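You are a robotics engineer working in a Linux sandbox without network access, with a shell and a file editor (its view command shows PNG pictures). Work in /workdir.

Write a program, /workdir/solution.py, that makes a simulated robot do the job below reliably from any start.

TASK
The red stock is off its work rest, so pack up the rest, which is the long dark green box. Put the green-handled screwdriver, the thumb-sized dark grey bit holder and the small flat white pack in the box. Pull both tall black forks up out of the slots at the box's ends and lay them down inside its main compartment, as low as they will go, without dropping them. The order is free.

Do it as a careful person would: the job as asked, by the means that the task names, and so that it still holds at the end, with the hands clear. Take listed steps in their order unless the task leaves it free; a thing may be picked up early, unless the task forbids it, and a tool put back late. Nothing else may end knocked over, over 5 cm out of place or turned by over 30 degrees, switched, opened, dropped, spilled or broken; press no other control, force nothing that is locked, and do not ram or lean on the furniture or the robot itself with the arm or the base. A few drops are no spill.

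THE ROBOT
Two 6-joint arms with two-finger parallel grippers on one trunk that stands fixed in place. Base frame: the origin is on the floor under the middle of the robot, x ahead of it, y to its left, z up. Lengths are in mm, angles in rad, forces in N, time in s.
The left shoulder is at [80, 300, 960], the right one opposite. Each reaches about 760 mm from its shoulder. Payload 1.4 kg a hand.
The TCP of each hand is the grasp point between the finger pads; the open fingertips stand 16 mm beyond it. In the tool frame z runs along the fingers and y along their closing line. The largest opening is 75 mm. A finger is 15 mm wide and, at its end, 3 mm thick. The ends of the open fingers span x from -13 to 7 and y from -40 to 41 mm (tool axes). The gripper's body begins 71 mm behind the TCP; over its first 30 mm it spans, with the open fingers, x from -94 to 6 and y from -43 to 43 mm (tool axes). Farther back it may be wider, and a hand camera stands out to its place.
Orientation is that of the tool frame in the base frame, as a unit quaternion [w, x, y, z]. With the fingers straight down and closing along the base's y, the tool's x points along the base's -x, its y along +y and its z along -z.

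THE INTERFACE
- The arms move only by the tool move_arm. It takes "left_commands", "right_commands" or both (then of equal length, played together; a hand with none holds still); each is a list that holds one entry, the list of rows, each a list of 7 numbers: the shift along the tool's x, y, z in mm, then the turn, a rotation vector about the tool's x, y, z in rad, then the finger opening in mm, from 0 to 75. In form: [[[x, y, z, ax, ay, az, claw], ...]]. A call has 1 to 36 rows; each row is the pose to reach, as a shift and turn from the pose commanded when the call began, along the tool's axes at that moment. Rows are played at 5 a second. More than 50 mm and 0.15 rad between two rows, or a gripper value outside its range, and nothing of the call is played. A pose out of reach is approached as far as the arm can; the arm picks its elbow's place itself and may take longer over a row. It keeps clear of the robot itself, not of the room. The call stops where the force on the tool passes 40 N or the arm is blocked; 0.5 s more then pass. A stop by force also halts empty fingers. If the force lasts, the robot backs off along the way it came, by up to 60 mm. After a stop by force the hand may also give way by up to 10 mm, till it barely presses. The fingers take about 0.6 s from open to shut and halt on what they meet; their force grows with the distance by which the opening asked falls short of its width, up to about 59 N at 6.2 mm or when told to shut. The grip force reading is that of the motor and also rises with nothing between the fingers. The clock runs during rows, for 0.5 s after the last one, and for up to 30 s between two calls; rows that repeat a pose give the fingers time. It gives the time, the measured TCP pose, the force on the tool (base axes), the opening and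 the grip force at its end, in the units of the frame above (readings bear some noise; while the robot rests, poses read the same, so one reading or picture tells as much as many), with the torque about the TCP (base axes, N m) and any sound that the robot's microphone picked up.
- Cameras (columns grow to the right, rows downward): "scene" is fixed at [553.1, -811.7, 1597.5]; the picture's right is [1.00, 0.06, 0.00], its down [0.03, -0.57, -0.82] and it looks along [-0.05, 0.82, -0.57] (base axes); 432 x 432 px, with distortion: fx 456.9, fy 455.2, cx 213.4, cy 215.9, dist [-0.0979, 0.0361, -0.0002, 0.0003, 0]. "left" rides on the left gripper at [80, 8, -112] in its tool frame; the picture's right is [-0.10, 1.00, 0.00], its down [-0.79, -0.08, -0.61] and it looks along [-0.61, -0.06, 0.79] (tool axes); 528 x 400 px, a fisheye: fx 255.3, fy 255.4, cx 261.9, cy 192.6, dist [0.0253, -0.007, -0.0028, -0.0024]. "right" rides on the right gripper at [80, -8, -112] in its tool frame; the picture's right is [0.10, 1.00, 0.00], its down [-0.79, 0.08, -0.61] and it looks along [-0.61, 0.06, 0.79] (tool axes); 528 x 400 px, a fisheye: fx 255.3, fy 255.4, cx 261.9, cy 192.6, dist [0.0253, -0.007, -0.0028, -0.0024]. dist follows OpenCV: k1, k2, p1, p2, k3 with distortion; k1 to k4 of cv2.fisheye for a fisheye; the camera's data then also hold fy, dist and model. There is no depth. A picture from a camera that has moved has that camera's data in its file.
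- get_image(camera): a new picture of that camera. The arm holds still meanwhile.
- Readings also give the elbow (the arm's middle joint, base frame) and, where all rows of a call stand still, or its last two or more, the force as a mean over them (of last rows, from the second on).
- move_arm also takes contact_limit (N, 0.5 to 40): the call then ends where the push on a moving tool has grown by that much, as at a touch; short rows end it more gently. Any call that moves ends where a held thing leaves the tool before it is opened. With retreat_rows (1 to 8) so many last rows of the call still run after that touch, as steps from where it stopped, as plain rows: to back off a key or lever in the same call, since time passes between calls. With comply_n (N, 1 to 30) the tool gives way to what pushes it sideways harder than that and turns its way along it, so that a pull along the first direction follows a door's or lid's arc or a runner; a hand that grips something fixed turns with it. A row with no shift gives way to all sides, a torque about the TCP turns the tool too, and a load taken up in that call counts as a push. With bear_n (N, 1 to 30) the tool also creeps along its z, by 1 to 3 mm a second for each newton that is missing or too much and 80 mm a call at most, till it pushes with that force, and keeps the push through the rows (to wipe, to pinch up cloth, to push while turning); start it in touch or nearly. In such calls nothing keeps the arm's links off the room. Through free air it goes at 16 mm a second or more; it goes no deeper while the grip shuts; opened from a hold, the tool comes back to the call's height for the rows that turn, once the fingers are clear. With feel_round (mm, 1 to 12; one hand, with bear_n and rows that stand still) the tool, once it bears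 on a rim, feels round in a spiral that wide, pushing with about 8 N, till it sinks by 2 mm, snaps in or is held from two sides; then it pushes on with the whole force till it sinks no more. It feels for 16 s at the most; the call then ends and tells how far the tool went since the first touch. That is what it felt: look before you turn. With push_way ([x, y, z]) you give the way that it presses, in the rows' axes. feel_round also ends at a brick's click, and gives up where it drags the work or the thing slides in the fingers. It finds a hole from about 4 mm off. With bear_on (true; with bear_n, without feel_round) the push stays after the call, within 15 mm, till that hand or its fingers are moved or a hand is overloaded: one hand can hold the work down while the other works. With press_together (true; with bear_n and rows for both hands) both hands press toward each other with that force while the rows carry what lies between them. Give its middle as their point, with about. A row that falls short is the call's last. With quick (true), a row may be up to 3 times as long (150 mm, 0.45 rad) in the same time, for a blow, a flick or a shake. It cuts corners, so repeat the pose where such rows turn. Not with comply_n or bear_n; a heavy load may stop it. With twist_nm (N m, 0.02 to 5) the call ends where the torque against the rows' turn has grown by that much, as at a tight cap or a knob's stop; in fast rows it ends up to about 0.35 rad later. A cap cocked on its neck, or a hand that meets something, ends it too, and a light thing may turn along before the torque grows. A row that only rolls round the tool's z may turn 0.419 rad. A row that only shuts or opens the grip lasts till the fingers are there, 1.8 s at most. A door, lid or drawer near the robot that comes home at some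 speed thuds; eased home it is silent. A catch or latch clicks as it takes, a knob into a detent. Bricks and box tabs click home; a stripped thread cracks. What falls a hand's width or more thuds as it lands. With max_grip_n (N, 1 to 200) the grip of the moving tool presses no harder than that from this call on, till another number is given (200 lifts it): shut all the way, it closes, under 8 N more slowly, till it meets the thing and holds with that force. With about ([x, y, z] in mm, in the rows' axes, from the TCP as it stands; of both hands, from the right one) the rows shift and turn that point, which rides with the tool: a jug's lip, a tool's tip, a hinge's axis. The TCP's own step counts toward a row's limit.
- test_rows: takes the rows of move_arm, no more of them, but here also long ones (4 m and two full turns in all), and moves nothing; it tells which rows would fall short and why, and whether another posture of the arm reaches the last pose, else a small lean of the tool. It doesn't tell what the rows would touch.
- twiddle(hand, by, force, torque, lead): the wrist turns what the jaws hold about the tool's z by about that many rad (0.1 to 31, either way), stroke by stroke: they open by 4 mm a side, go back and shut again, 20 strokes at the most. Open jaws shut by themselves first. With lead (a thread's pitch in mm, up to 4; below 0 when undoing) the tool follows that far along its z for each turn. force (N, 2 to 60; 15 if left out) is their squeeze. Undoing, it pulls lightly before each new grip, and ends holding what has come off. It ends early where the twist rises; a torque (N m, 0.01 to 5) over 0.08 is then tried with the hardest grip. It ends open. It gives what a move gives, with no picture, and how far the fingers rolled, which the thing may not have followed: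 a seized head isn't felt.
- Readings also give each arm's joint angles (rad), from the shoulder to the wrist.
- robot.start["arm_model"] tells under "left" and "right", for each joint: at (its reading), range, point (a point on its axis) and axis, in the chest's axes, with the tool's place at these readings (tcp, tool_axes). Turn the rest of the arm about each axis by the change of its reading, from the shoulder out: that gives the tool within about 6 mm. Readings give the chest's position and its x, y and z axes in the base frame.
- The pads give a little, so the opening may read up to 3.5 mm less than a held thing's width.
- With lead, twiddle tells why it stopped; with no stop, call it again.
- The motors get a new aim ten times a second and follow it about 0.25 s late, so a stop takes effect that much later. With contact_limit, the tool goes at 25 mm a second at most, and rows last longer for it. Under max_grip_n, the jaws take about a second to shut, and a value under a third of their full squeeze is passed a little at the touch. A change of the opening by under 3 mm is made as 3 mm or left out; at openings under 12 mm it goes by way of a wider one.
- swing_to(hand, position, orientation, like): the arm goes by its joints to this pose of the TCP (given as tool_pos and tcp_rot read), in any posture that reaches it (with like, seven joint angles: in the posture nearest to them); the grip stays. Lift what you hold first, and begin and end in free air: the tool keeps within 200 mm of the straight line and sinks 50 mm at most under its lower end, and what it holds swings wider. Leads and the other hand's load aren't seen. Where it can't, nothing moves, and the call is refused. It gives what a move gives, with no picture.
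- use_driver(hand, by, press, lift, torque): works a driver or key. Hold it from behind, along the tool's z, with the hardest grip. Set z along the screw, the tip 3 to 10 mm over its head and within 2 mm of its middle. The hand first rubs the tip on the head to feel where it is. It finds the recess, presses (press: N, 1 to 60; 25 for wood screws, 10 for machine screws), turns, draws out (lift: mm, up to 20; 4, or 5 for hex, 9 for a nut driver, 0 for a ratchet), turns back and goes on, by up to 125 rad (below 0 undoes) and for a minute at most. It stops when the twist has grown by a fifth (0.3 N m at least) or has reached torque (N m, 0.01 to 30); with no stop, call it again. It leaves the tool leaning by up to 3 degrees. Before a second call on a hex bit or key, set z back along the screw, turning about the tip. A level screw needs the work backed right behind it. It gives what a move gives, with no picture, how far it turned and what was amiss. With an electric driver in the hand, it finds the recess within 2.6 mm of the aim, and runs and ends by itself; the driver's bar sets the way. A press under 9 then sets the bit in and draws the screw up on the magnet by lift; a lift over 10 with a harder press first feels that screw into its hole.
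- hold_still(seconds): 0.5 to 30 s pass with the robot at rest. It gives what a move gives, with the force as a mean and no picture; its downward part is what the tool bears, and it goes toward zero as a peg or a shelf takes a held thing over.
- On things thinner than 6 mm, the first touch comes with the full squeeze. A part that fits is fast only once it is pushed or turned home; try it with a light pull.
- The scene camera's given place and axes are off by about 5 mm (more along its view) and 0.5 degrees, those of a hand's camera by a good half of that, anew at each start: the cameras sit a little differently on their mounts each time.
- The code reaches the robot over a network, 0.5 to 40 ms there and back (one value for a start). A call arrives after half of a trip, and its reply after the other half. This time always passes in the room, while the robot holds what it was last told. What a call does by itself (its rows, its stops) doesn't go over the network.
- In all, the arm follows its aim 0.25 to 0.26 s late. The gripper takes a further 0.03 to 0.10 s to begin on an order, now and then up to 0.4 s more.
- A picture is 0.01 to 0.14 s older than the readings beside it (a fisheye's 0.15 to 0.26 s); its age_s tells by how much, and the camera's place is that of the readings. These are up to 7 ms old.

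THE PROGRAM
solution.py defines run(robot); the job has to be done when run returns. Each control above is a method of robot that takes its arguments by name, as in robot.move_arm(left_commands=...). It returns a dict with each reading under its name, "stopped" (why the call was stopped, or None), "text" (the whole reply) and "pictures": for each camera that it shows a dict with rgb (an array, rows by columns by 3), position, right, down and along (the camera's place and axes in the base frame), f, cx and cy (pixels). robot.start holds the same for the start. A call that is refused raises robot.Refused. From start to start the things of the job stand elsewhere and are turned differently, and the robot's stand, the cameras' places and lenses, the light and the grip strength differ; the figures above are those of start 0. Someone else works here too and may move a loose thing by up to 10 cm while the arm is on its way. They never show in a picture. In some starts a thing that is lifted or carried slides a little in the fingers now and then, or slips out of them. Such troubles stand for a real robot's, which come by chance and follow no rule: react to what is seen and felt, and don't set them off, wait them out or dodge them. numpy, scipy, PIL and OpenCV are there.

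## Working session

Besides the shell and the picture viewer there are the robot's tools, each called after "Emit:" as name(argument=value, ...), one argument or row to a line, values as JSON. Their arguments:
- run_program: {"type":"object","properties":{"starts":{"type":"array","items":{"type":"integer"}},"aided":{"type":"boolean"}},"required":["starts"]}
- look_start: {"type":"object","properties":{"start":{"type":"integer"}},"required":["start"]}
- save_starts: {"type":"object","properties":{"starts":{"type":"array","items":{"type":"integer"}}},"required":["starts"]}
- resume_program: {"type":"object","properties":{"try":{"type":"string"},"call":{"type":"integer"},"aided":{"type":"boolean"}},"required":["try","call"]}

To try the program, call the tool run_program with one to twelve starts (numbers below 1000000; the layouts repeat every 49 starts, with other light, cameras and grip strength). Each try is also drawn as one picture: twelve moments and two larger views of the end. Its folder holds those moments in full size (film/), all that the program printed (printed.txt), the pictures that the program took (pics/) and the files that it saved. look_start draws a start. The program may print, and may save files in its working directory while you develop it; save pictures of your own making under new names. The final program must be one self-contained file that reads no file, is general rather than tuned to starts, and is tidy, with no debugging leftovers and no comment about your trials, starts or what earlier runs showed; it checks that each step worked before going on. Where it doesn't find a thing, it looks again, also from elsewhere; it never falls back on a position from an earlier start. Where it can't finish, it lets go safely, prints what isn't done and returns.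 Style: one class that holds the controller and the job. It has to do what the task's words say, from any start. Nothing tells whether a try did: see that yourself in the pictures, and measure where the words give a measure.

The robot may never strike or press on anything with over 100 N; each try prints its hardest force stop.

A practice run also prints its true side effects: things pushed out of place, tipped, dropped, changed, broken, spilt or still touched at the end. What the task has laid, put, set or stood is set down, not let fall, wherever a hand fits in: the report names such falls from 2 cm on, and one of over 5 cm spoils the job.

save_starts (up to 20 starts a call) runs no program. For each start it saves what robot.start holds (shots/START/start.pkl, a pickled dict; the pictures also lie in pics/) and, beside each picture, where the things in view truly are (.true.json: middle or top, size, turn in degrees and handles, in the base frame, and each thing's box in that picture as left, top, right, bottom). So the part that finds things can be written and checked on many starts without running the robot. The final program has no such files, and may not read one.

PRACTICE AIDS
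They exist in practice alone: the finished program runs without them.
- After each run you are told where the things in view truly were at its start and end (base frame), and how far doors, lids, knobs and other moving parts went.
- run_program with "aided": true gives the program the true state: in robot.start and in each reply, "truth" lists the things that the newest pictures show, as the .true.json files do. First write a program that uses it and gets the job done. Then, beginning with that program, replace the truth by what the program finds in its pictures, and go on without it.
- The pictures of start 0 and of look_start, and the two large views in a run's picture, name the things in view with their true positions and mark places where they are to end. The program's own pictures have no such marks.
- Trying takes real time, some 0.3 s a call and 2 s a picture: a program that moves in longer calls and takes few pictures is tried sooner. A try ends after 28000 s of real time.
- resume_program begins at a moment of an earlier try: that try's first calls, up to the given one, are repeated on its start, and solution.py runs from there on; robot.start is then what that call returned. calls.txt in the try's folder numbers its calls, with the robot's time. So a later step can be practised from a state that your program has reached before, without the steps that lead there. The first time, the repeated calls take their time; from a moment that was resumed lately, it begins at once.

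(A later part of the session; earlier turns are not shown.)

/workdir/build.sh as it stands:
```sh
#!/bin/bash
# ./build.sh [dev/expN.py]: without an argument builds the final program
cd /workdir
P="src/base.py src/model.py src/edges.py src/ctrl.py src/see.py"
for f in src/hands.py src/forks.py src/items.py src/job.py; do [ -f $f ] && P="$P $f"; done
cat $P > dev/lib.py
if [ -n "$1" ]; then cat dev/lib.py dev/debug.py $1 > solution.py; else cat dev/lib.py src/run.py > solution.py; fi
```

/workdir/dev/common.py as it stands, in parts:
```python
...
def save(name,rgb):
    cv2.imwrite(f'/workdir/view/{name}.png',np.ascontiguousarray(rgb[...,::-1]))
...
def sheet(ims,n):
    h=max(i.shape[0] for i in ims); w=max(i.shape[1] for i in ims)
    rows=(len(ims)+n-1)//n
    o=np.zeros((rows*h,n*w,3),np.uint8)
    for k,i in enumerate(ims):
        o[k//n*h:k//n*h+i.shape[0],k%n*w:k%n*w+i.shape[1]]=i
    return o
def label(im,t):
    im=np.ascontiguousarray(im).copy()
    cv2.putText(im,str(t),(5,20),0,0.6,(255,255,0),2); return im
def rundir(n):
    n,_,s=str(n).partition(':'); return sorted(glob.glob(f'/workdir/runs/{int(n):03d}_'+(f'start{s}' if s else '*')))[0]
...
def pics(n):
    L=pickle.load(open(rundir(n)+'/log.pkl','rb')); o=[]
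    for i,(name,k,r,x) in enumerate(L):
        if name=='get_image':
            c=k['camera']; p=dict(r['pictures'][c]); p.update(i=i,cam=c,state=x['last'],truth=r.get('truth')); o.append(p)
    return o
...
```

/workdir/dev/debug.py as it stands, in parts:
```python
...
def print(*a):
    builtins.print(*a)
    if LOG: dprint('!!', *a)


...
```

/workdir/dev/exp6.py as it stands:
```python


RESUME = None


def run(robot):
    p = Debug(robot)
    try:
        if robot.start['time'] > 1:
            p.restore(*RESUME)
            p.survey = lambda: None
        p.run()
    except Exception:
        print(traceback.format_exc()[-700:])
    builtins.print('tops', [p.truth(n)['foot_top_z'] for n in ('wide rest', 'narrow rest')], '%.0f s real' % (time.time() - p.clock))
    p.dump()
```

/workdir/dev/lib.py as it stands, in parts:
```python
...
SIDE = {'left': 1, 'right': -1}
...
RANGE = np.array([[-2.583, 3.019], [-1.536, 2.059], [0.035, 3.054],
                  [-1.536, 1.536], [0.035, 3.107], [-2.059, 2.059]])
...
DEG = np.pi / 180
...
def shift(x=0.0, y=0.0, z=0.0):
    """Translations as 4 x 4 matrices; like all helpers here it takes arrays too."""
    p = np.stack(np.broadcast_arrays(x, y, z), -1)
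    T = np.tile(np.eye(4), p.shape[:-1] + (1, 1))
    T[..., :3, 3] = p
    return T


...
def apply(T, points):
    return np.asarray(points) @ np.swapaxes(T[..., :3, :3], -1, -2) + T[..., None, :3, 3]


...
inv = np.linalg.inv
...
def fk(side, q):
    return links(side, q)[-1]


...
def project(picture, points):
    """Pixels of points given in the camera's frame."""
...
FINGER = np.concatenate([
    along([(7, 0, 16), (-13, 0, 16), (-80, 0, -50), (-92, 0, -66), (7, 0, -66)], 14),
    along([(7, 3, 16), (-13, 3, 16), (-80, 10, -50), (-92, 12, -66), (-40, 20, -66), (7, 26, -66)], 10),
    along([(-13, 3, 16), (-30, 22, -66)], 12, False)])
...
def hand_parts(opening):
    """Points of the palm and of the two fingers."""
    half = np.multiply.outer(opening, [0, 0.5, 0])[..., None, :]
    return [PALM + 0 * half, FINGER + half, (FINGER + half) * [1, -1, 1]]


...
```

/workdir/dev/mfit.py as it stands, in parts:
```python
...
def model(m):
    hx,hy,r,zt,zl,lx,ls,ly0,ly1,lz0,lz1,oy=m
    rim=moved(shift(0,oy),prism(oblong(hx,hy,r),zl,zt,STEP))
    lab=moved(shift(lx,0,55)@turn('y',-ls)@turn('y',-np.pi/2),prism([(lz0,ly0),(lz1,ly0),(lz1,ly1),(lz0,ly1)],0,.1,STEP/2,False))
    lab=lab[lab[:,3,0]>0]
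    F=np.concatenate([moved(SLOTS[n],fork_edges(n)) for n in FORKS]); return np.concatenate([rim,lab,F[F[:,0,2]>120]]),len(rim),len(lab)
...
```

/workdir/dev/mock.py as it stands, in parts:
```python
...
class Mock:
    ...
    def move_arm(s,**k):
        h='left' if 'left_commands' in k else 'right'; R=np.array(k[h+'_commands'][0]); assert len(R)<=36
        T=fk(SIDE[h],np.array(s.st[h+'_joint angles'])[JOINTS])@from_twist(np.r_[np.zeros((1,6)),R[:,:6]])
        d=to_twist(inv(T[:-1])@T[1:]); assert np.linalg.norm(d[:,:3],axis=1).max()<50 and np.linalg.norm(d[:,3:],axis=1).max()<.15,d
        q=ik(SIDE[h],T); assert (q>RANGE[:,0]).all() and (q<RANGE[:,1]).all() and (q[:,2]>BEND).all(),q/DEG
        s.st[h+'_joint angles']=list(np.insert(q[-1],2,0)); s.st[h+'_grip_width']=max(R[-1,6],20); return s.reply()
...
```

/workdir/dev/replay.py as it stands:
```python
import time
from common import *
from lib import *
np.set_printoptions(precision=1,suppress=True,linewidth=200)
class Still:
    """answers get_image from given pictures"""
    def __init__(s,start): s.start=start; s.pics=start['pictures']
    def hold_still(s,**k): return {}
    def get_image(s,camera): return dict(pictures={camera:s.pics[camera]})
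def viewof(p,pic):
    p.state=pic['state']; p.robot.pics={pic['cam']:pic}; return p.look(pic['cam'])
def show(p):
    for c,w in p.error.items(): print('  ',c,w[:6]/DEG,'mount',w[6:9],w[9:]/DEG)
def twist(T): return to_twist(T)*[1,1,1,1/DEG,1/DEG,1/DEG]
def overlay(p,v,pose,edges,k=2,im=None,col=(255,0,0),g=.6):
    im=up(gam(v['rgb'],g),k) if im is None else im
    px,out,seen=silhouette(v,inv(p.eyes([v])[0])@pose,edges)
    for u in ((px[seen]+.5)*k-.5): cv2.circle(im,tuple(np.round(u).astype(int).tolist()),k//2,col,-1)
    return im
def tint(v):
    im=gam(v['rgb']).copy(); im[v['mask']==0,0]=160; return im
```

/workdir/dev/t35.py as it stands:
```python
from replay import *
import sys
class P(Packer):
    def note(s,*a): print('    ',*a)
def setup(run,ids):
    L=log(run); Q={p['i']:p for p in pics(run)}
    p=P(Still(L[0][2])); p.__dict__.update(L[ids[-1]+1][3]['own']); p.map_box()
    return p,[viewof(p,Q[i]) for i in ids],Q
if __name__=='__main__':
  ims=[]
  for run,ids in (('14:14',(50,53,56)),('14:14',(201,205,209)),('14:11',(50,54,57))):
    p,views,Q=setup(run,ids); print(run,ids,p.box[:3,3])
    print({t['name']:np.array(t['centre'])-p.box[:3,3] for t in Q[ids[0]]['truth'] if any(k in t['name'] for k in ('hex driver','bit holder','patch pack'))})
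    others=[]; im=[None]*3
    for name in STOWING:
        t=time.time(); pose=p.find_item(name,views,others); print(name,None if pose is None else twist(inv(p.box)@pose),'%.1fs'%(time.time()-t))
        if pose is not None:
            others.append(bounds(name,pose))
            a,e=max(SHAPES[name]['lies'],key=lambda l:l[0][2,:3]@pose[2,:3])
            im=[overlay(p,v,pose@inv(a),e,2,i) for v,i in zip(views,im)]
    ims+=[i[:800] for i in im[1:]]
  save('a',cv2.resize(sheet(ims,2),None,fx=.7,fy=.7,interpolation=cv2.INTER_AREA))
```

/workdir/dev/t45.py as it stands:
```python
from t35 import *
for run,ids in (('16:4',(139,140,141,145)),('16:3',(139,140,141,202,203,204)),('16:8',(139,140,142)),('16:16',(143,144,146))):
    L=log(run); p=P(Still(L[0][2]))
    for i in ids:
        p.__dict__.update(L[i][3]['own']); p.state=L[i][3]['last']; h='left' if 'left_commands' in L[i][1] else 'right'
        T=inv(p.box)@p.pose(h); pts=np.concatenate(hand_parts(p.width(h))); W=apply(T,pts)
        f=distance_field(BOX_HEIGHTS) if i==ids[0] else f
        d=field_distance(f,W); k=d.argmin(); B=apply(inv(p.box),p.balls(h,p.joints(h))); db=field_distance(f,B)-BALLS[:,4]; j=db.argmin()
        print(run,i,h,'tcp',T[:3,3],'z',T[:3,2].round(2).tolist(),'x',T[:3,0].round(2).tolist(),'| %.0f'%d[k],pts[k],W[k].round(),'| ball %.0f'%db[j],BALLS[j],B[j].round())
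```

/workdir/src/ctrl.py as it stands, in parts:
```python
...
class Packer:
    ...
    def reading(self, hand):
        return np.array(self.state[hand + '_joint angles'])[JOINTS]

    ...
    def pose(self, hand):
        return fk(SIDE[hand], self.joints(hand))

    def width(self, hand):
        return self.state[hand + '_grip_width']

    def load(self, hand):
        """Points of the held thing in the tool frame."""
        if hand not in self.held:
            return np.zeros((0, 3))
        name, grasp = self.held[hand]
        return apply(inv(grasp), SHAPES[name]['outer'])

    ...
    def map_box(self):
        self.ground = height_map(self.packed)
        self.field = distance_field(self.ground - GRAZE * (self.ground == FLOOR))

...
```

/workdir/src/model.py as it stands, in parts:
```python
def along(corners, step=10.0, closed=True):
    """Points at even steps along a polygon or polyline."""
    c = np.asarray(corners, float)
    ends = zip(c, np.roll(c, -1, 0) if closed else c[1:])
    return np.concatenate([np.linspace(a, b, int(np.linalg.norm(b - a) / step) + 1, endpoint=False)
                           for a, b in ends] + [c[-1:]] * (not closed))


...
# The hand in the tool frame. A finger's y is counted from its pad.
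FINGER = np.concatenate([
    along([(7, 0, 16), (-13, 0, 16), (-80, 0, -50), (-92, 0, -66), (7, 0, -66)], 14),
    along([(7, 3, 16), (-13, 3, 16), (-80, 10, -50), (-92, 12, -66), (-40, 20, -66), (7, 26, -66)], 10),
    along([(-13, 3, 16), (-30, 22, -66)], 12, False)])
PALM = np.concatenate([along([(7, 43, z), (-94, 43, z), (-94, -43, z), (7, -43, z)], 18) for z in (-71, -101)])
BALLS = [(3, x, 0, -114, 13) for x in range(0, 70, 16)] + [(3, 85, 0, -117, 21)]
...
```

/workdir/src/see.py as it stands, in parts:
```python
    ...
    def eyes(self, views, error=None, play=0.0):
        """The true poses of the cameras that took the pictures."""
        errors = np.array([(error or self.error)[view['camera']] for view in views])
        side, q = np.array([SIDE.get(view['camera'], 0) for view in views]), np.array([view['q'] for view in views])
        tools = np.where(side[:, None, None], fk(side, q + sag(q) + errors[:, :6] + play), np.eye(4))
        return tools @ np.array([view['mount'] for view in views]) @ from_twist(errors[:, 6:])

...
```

```bash
cd /workdir/dev; python - <<'E'
from t35 import *
np.set_printoptions(precision=2)
L=log('17:101')
for i in (189,190,231):
    p=P(Still(L[0][2])); p.__dict__.update(L[i][3]['own']); p.state=L[i][3]['last']; p.map_box()
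    T=inv(p.box)@p.pose('left'); F=np.array(L[i][2]['left_wrist_force']); M=np.array(L[i][2]['left_moment'])
    r=np.cross(F,M)/(F@F)*1000; print(i,F,M,'r',r); print(T)
    for z in (100,115,130):
        c=T[:3,3]+r+F*(z-T[2,3]-r[2])/F[2]; print('   ',c,apply(inv(T),[c])[0])
    rim=np.array([(-133,y,115) for y in range(-40,81,15)]); print(apply(inv(T),rim).round())
E
```

```text
189 [-3.4  2.4  7.8] [ 0.03 -0.8   0.27] r [88.13 14.74 33.88]
[[  -0.52   -0.83    0.19 -210.98]
 [  -0.79    0.55    0.28   -9.46]
 [  -0.34   -0.01   -0.94   31.58]
 [   0.      0.      0.      1.  ]]
    [-137.91   15.91  100.  ] [-80.79 -47.33 -43.56]
    [-144.45   20.52  115.  ] [-86.06 -39.42 -57.66]
    [-150.99   25.14  130.  ] [-91.33 -31.51 -71.76]
[[ -44.  -82.  -72.]
 [ -56.  -74.  -68.]
 [ -68.  -66.  -64.]
 [ -80.  -58.  -60.]
 [ -92.  -49.  -56.]
 [-103.  -41.  -51.]
 [-115.  -33.  -47.]
 [-127.  -24.  -43.]
 [-139.  -16.  -39.]]
190 [-4.6  3.   7.9] [ 0.06 -1.    0.38] r [97.66 24.   47.75]
[[  -0.52   -0.83    0.19 -211.  ]
 [  -0.79    0.55    0.27  -10.55]
 [  -0.34   -0.01   -0.94   30.66]
 [   0.      0.      0.      1.  ]]
    [-125.92   21.65  100.  ] [-92.77 -53.61 -40.04]
    [-134.65   27.35  115.  ] [-97.74 -43.33 -54.3 ]
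    [-143.39   33.05  130.  ] [-102.7   -33.05  -68.57]
[[ -46.  -82.  -72.]
 [ -57.  -74.  -68.]
 [ -69.  -65.  -64.]
 [ -81.  -57.  -60.]
 [ -93.  -49.  -56.]
 [-105.  -40.  -52.]
 [-116.  -32.  -48.]
 [-128.  -24.  -44.]
 [-140.  -15.  -40.]]
231 [-1.6  0.4  9.9] [-0.11 -0.94  0.27] r [93.46 -6.52 15.37]
[[  -0.52   -0.83    0.2  -210.63]
 [  -0.78    0.55    0.29  -10.13]
 [  -0.35   -0.01   -0.94   29.73]
 [   0.      0.      0.      1.  ]]
    [-126.05  -14.43  100.  ] [-64.85 -73.45 -50.11]
    [-128.47  -13.83  115.  ] [-69.33 -71.22 -64.47]
    [-130.9   -13.22  130.  ] [-73.81 -68.99 -78.83]
[[ -47.  -82.  -73.]
 [ -58.  -74.  -69.]
 [ -70.  -65.  -64.]
 [ -82.  -57.  -60.]
 [ -93.  -49.  -56.]
 [-105.  -40.  -51.]
 [-117.  -32.  -47.]
 [-129.  -24.  -43.]
 [-140.  -16.  -38.]]
```

```bash
cd /workdir/dev; cat > t59.py <<'E'
from t35 import *
# the other hand as seen by a hand camera or the scene
best=[]
for run in ('17:101','17:102','17:109','17:113','16:24'):
    L=log(run)
    for pic in pics(run):
        if pic['i']<52: continue
        p=P.__new__(P); p.__dict__.update(L[pic['i']][3]['own']); p.state=pic['state']; p.robot=Still(L[0][2])
        v=dict(camera=pic['cam'],q=np.zeros(6),mount=shift(*pic['position'])); v['mount'][:3,:3]=np.c_[pic['right'],pic['down'],pic['along']]
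        if pic['cam'] in SIDE: v['q']=p.reading(pic['cam']); v['mount']=inv(fk(SIDE[pic['cam']],v['q']))@v['mount']
        eye=p.eyes([v])[0]
        for h in SIDE:
            if h==pic['cam']: continue
            T=inv(eye)@p.pose(h)@shift(-40,0,-40); d=np.linalg.norm(T[:3,3]); u=project(pic,T[:3,3])
            if T[2,3]>0 and 60<u[0]<pic['rgb'].shape[1]-60 and 60<u[1]<pic['rgb'].shape[0]-60:
                best.append((abs(T[:3,1]@T[:3,3]/d)**3*pic['f']/d,run,pic['i'],h))
best.sort(reverse=True); ims=[]
for s,run,i,h in best[:1]+best[3:30:6]:
    p,(v,),Q=setup(run,(i,)); p.__dict__.update(log(run)[i][3]['own']); T=inv(p.eyes([v])[0])@p.pose(h); k=6
    im=up(gam(v['rgb']),k); u=(project(v,(T@shift(-40,0,-50))[:3,3])*k).astype(int)
    for q in (project(v,apply(T,np.concatenate(hand_parts(p.width(h)))))+.5)*k: cv2.circle(im,q.astype(int).tolist(),1,(255,0,0),-1)
    ims.append(label(np.pad(im,((400,400),(400,400),(0,0)))[u[1]+150:u[1]+650,u[0]+150:u[0]+650],'%s %d %s %.2f'%(run,i,v['camera'],s)))
save('a',sheet(ims,3))
E
python t59.py
```

```text
(no output)
```

View /workdir/view/a.png

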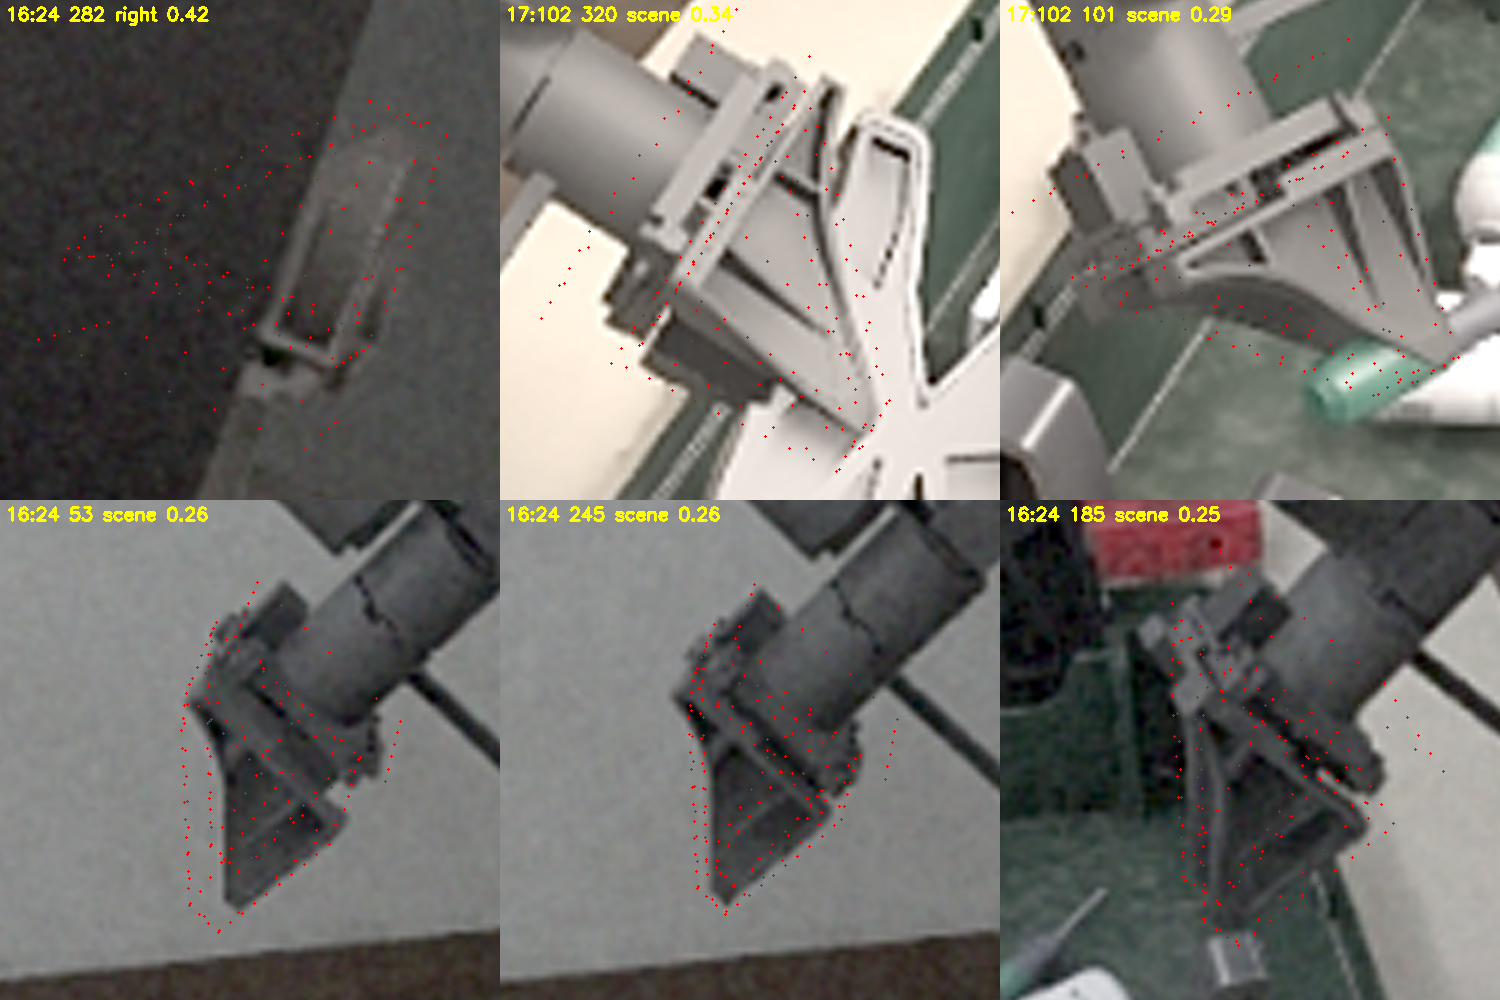

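```bash
cd /workdir/dev; cat > t60.py <<'E'
from t35 import *
ims=[]
for run,i in (('17:101',173),('17:101',178),('17:101',284)):
    p,(v,),Q=setup(run,(i,)); p.__dict__.update(log(run)[i][3]['own']); h=v['camera']
    if h=='scene': print('scene',i); continue
    T=inv(p.eyes([v])[0])@p.pose(h); k=2
    im=up(gam(v['rgb']),k)
    for q in (project(v,apply(T,np.concatenate(hand_parts(p.width(h)))))+.5)*k: cv2.circle(im,q.astype(int).tolist(),1,(255,0,0),-1)
    for c in ((-70,-65,-64),(-93,-49,-56)): cv2.circle(im,((project(v,apply(T,[c]))[0]+.5)*k).astype(int).tolist(),4,(0,255,0),-1)
    ims.append(label(im[300:],'%s %d w%.0f'%(run,i,p.width(h))))
p,(v,),Q=setup('17:101',(66,)); ims.append(up(gam(v['rgb']),2)[300:])
save('a',sheet(ims,1))
E
python t60.py
```

```text
(no output)
```

View /workdir/view/a.png

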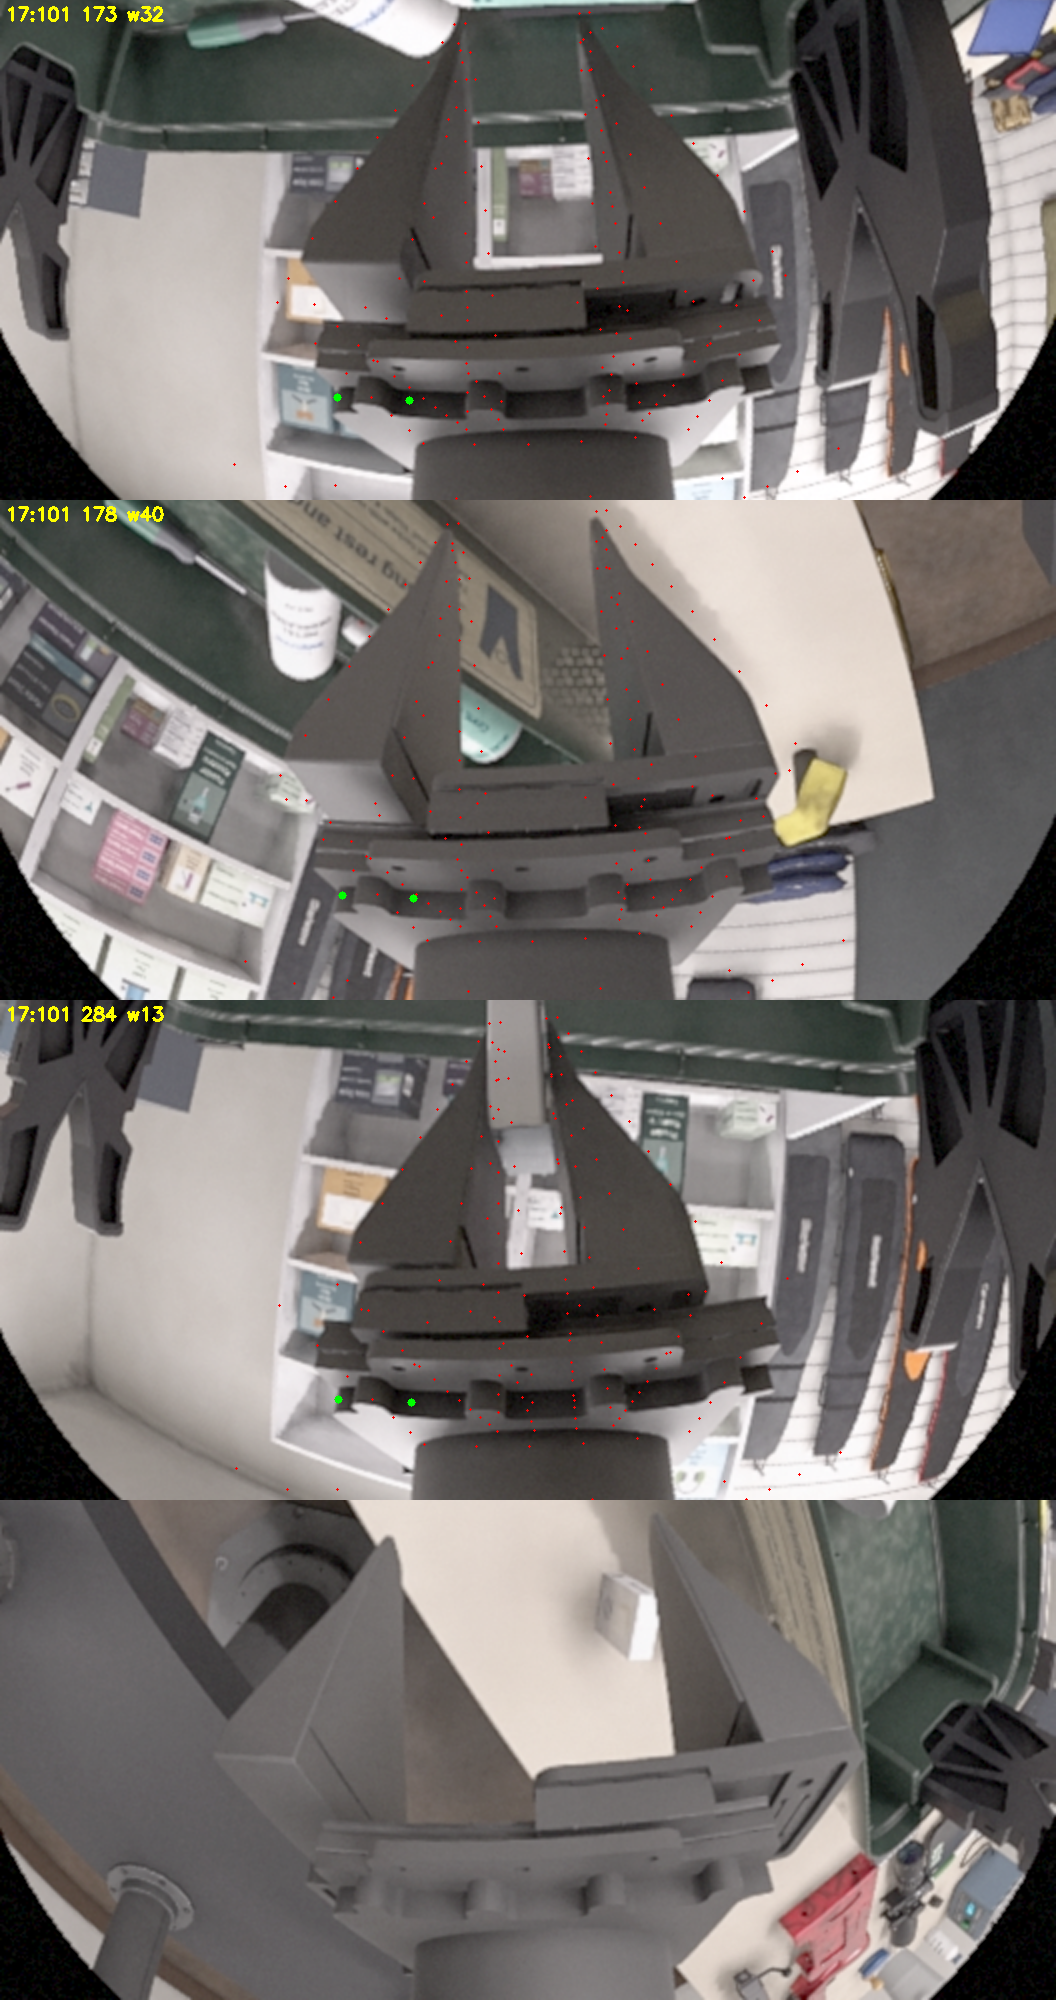

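```bash
cd /workdir; python - <<'E'
s=open('src/model.py').read()
old=s[s.index("FINGER = np.concatenate(["):s.index("PALM =")]
new='''FINGER = np.concatenate([
    along([(7, 0, 16), (-13, 0, 16), (-95, 0, -64), (7, 0, -64)], 14),
    along([(7, 3, 16), (-13, 3, 16), (-95, 26, -64), (7, 26, -64)], 10),
    along([(-8, 3, 16), (-40, 26, -64)], 12, False)])
'''
s=s.replace(old,new)
open('src/model.py','w').write(s)
s=open('dev/mock.py').read()
s=s.replace("(q>RANGE[:,0]).all() and (q<RANGE[:,1]).all()","(q>RANGE[:,0]-.01).all() and (q<RANGE[:,1]+.01).all()")
open('dev/mock.py','w').write(s)
E
./build.sh dev/exp6.py; cd dev; python t45.py | cut -c1-16,90-150; export OMP_NUM_THREADS=1; (NF=1 python mockrun.py 3 4 8 16 13 23 > /tmp/a.txt 2>&1 &) ; NF=1 timeout 570 python mockrun.py 24 37 5 15 29 39 > /tmp/b.txt 2>&1; sleep 1; grep -h "START\|# item\|Not\|:" /tmp/a.txt /tmp/b.txt | grep -v "Not packed: wide" | cut -c1-130
```

```text
16:4 139 left tc30 [-88.2 -46.7 -57.3] [-162.  -23.  122.] | ball 53 [   3.  
16:4 140 left tc [-88.2 -46.7 -57.3] [-149.  -25.  117.] | ball 47 [   3.  -4
16:4 141 left tc [-95.  -48.6 -64. ] [-140.  -28.  120.] | ball 45 [   3.  -4
16:4 145 left tc [-95.   36.4 -64. ] [-133.   60.  115.] | ball 42 [   3.  -4
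16:3 139 left tc1 [-67.7  40.9 -37.3] [-133.  -25.  108.] | ball 48 [   3.  -
16:3 140 left tc-2 [-67.7  40.9 -37.3] [-131.  -26.  108.] | ball 48 [   3.  
16:3 141 left tc-3 [-67.7  40.9 -37.3] [-130.  -28.  108.] | ball 47 [   3.  
16:3 202 left tc1 [-85.9 -22.6 -55.1] [-145.  -82.  116.] | ball 43 [   3.  -
16:3 203 left tc [-85.9 -22.6 -55.1] [-136.  -82.  115.] | ball 42 [   3.  -4
16:3 204 left tc [-85.9  22.6 -55.1] [-136.  -37.  115.] | ball 42 [   3.  -4
16:8 139 left tc1 [-76.8  22.8 -46.2] [-135.  -45.  109.] | ball 46 [   3.  -
16:8 140 left tc-0 [-76.8  22.8 -46.2] [-134.  -46.  109.] | ball 46 [   3.  
16:8 142 left tc-2 [-76.8  10.2 -46.2] [-132.  -57.  110.] | ball 45 [   3.  
16:16 143 left t [-81.3  44.2 -50.7] [-137.  104.  111.] | ball 46 [   3.  -4
16:16 144 left t-81.3  44.2 -50.7] [-136.  104.  110.] | ball 46 [   3.  -44.
16:16 146 left t-2 [-81.3  44.2 -50.7] [-132.  105.  111.] | ball 44 [   3.  
START 3
   # item screwdriver left -17.665377802432424 [-139.     2.5   -0.     7.9    4.8   34.4 -109.3  126.7  -27.7  -44.4   13.1]
   # item bit holder left -13.04033957836876 [ 12.5  -8.5  -3.4   5.    3.4 -75.  128.2   2.5  -4.4 -23.9   1.1]
   # item pack left -1.4383884277155037 [-129.6   26.    23.7    4.     0.   -67.5   41.8    0.1   -0.3    0.     1. ]
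START 4
   # item screwdriver left -12.754789104576064 [246.2  -0.1   0.2  10.    6.9 -21.6 -97.1  75.2  -9.9 -27.4   6.3]
   # item bit holder left -4.922142780929962 [-21.3  30.7  28.1   4.9   3.6 -66.4  38.4  -0.   -0.    4.7   1. ]
   # item pack left -1.0451993006083449 [-13.4  19.5   9.5   0.    0.  -71.5 134.6   0.4   0.1   0.1   1. ]
START 8
   # item screwdriver left -19.8831774754159 [265.8   0.9   3.4   9.8   6.9  -1.5 -99.3  79.6 -18.4 -43.    2.1]
   # item screwdriver right -553.3451611953708 [  51.2   -0.1  -25.3   10.     7.   -45.  -110.    42.6   43.4  -39.4   18.1]
   # item bit holder left -9.52212627452578 [ 39.1  42.   27.1   5.    4.3 -65.5 144.9  -0.6  -1.1  14.4   1. ]
   # item pack left -2.2188144602105684 [-109.6   29.7   28.6    6.9    0.9  -63.8  103.8   -0.5   -0.3    0.2    1. ]
START 16
   # item screwdriver left -14.604177137143191 [ 331.2    3.     2.4    7.6    7.    -0.5 -107.1   84.5   -6.2  -43.     8.9]
   # item bit holder left -7.700308558273176 [311.7  36.7  28.6   5.    5.9 -63.1  84.9   0.6   0.4   8.3   1. ]
   # item pack left -2.5774993245162507 [306.6  35.2  24.   15.5   0.  -59.6 140.6   1.8  -0.1   0.    1. ]
START 13
   # item screwdriver right -11.673499173903707 [-206.7   -7.3   -7.     5.2    7.   -45.  -103.4   90.6   -0.4  -17.7    2.9]
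   # item bit holder left -3.0868778833964776 [212.   24.7 -28.6   5.    2.5 -68.2 140.2  -0.2  -0.8   0.4   1.2]
   # item pack right -4.700771188964289 [-177.2   40.9   25.8   17.     3.6  -54.6   30.5   -0.1    0.3    0.3    1. ]
START 23
   # item screwdriver right -14.613125111309984 [-185.3  -13.1    0.     9.8    7.    -7.8  -96.6  101.7   -5.   -25.1    8.7]
   # item bit holder right -21.147563849882342 [237.   41.   10.1   5.    6.9 -55.3  30.2   6.9   7.9   2.7  13.8]
   # item bit holder left -22.177662632447866 [-160.    40.3   23.1    5.     6.9  -53.6  142.9    6.2   -7.     0.3   15.3]
   # item pack right -16.14252823051257 [-104.3   43.9   26.    16.8    0.5  -58.1   71.3   -6.7    9.1    1.     9.2]
START 24
   # item screwdriver right -14.613125111309984 [-185.3  -13.1    0.     9.8    7.    -7.8  -96.6  101.7   -5.   -25.1    8.7]
   # item bit holder right -21.016440405482456 [-229.4   39.9   19.8    5.     7.   -54.5   30.1   -6.3    7.5    1.2   14.1]
   # item bit holder left -27.79912231846899 [ 41.7  47.    8.9   4.9   7.  -54.3 142.8  -5.7  -6.3   6.8  15.7]
   # item pack right -16.158018934473912 [-172.7   43.2   -7.7   17.     0.   -58.    71.9   -6.5    9.7    0.3   10.7]
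START 37
   # item screwdriver left -63.36064740420197 [-144.7   51.1    4.6  -21.4    6.9  -10.3  -97.2   61.    -4.2  -28.    17.8]
   # item screwdriver right -77.31064439066276 [-143.1   53.8   12.     9.7    6.9   17.7 -109.8   51.    35.2  -16.1    1.3]
   # item screwdriver left -78.21778645740723 [317.1   5.5  -8.6   1.    7.  -40.1 128.9  54.1   3.4 -25.5  27.6]
   # item screwdriver right -76.3646402657019 [ -48.3   53.8   12.1   10.     7.    57.5 -122.2   35.7   42.1   -9.4    1.2]
   # item screwdriver left 1.115444155952348 [-126.    34.8   -0.     0.     7.    28.8  -86.1  -11.7  -38.5   16.3   26.3]
   # item screwdriver right -15.962236084233439 [340.9  51.6   0.1  -4.3   7.   29.9 -84.   46.5 -12.  -15.8   9.6]
   # item bit holder left -10.026976529862377 [-197.7   33.1   15.6    5.     6.8  -58.9  148.9    0.9   -1.7    0.7    5.6]
   # item pack left -3.277394450589992 [-41.6  36.8  24.9  17.    0.  -60.1  97.7   1.1  -1.3  -0.5   1. ]
START 5
   # item screwdriver right -11.673499173903707 [-206.7   -7.3   -7.     5.2    7.   -45.  -103.4   90.6   -0.4  -17.7    2.9]
   # item bit holder left -3.3062476583148896 [-307.3   25.4  -11.3    4.9    2.7  -68.5  142.     0.1   -1.1    1.3    1. ]
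   # item pack right -3.033227424290024 [  9.   38.1 -27.5  17.    0.  -58.5  30.    2.2   1.4   0.1   1. ]
START 15
   # item screwdriver right -14.613125111309984 [-185.3  -13.1    0.     9.8    7.    -7.8  -96.6  101.7   -5.   -25.1    8.7]
   # item bit holder right -21.063022426750493 [149.5  39.3  -2.8   5.    6.9 -54.9  30.    6.8   7.9   0.8  13.9]
   # item bit holder left -22.12879790547236 [-212.2   42.1   12.4    5.     6.9  -51.7  148.     3.4   -3.9    0.3   16.9]
   # item pack right -16.33918126818358 [-360.    43.4   19.2   17.     0.7  -57.6   72.7   -6.5    9.3    0.3    9.3]
START 29
   # item screwdriver right -14.613125111309984 [-185.3  -13.1    0.     9.8    7.    -7.8  -96.6  101.7   -5.   -25.1    8.7]
   # item bit holder right -20.93261196489418 [-23.4  39.4 -10.4   5.    6.9 -55.1  30.   -6.8   8.    1.1  13.9]
   # item bit holder left -22.634151792744618 [194.7  40.5  28.6   5.    5.6 -55.  142.3  -6.9  -7.4   0.9  16.5]
   # item pack right -16.148940643512542 [-10.1  48.4  27.6  17.    6.9 -49.   82.6  -4.7   4.3   0.2   7.9]
START 39
   # item screwdriver right -14.613125111309984 [-185.3  -13.1    0.     9.8    7.    -7.8  -96.6  101.7   -5.   -25.1    8.7]
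   # item bit holder right -21.033362823570307 [-94.9  40.3  17.8   5.    6.9 -54.3  30.   -5.9   7.2   1.3  14.2]
   # item bit holder left -22.197907148059606 [-118.    42.5   27.6    5.     6.1  -52.   150.     3.1   -2.9    0.4   17.3]
   # item pack right -16.268792988855672 [-338.3   39.9   17.8   16.9    6.2  -59.5   79.2  -14.2   17.1    2.8    4.8]
```

```bash
cd /workdir; python - <<'E'
import json,glob
d=json.load(open('shots/0/pics/000_scene.true.json'))
print({k:(v if k!='things' else len(v)) for k,v in d.items()})
for t in d['things']:
    if any(k in t['name'] for k in ('goal','fork','box','can','cap','case','button')): print(t)
E
ls start0 start0/pics; cat start0/pics/000_scene.json | head -c 600
```

```text
{'time_s': 0.0, 'things': 12}
{'name': 'green range box', 'centre': [630.0, -40.0, 957.0], 'size': [619.0, 266.0, 115.0], 'yaw': -90.0, 'tilt': 0, 'foot_top_z': [900.0, 1015.0], 'box': [197, 171, 358, 385]}
{'name': 'narrow rest fork', 'centre': [628.0, -300.0, 1065.0], 'size': [25.0, 112.0, 231.0], 'yaw': -90.0, 'tilt': 0, 'foot_top_z': [950.0, 1181.0], 'box': [241, 249, 325, 344]}
{'name': 'wide rest fork', 'centre': [628.0, 213.0, 1059.0], 'size': [25.0, 112.0, 218.0], 'yaw': -90.0, 'tilt': 0, 'foot_top_z': [950.0, 1168.0], 'box': [244, 120, 294, 194]}
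{'name': 'gun oil spray can', 'centre': [634.0, 76.0, 942.0], 'size': [61.0, 61.0, 138.0], 'yaw': -3.0, 'tilt': 90, 'foot_top_z': [907.0, 977.0], 'box': [255, 207, 282, 256]}
start0:
pics

start0/pics:
000_left.json
000_left.png
000_right.json
000_right.png
000_scene.json
000_scene.png
{"position": [553.1, -811.7, 1597.5], "right": [0.9984, 0.0559, 0.0], "down": [0.0317, -0.5657, -0.824], "along": [-0.0461, 0.8227, -0.5666], "f": 456.9, "cx": 213.4, "cy": 215.9, "fy": 455.2, "dist": [-0.0979, 0.0361, -0.0002, 0.0003, 0], "model": "radial", "age_s": 0.065}
```

View /workdir/runs/017_start103/film.png

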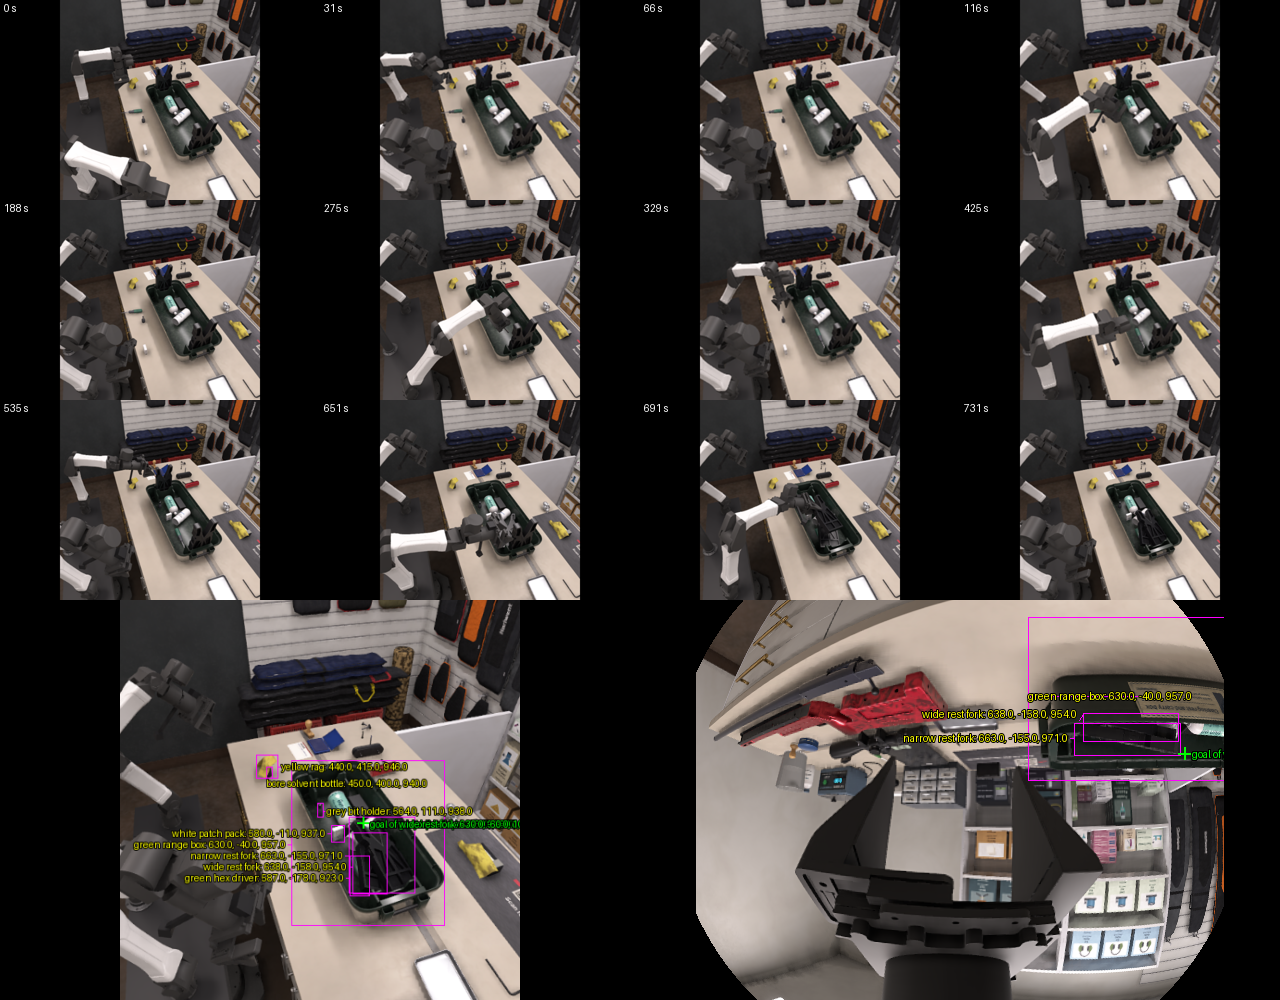

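```bash
cd /workdir
cd dev; python - <<'E'
from t35 import *
for run in '17:101 17:102 17:103 17:104 17:105 17:106 17:107 17:108 17:109 17:110 17:111 17:113'.split():
    L=log(run); N=pickle.load(open(rundir(run)+'/notes.pkl','rb')); s=run+' '; last=None
    b=[t for t in L[0][2]['truth'] if 'range box' in t['name']][0]['centre']
    for i,(n,k,r,x) in enumerate(L[1:],1):
        if 'screwdriver' not in x['own']['packed']: continue
        if last is None: P_=x['own']['packed']['screwdriver']; s+='plan %s az %.0f el %.0f |'%(P_[:3,3].round(),np.arctan2(P_[1,2],P_[0,2])/DEG,np.arcsin(P_[2,2])/DEG); last=np.zeros(3)
        for t in r.get('truth') or []:
            if 'hex driver' in t['name']:
                c=np.array(t['centre'])-[b[0],b[1],900]
                if np.linalg.norm(c-last)>8: s+=' %d%s%.0f'%(i,c,t['yaw']); last=c
    print(s, 'forks at',[n[0] for n in N['slot']])
E
```

```text
17:101 plan [  32. -113.   38.] az 64 el -3 | 110[  90. -107.   23.]0 forks at [321, 375]
17:102 plan [  34. -108.   36.] az 65 el -0 | 117[ 94. -97.  23.]-2 forks at [245, 300]
17:103 plan [ -44. -109.   27.] az -93 el 0 | 110[ -43. -138.   23.]1 forks at [230, 285]
17:104 plan [  33. -108.   38.] az 68 el -7 | 112[  93. -103.   23.]-1 forks at [234, 291]
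17:105 plan [  33. -109.   37.] az 64 el -2 | 115[ 95. -98.  23.]-1 forks at [238, 295]
17:106 plan [  -6. -109.   35.] az 116 el -2 | 184[ -7. -82.  23.]-146 forks at [303, 358]
17:107 plan [  34. -107.   37.] az 66 el -4 | 112[ 90. -95.  23.]0 forks at [230, 287]
17:108 plan [ 35. -75.  27.] az -133 el -1 | 113[ 17. -92.  23.]-30 forks at [240, 300]
17:109 plan [  -7. -107.   33.] az -101 el 1 | 113[   6. -135.   23.]163 forks at [232, 314]
17:110 plan [ -10. -108.   41.] az 114 el -3 | 179[  1. -73.  23.]-143 forks at [299, 353]
17:111 plan [-30. -97.  27.] az -102 el -1 | 115[ -37. -120.   23.]-9 forks at [243, 298]
17:113 plan [  -9. -100.   34.] az -97 el 0 | 111[  -3. -129.   23.]158 forks at [231, 314]
```

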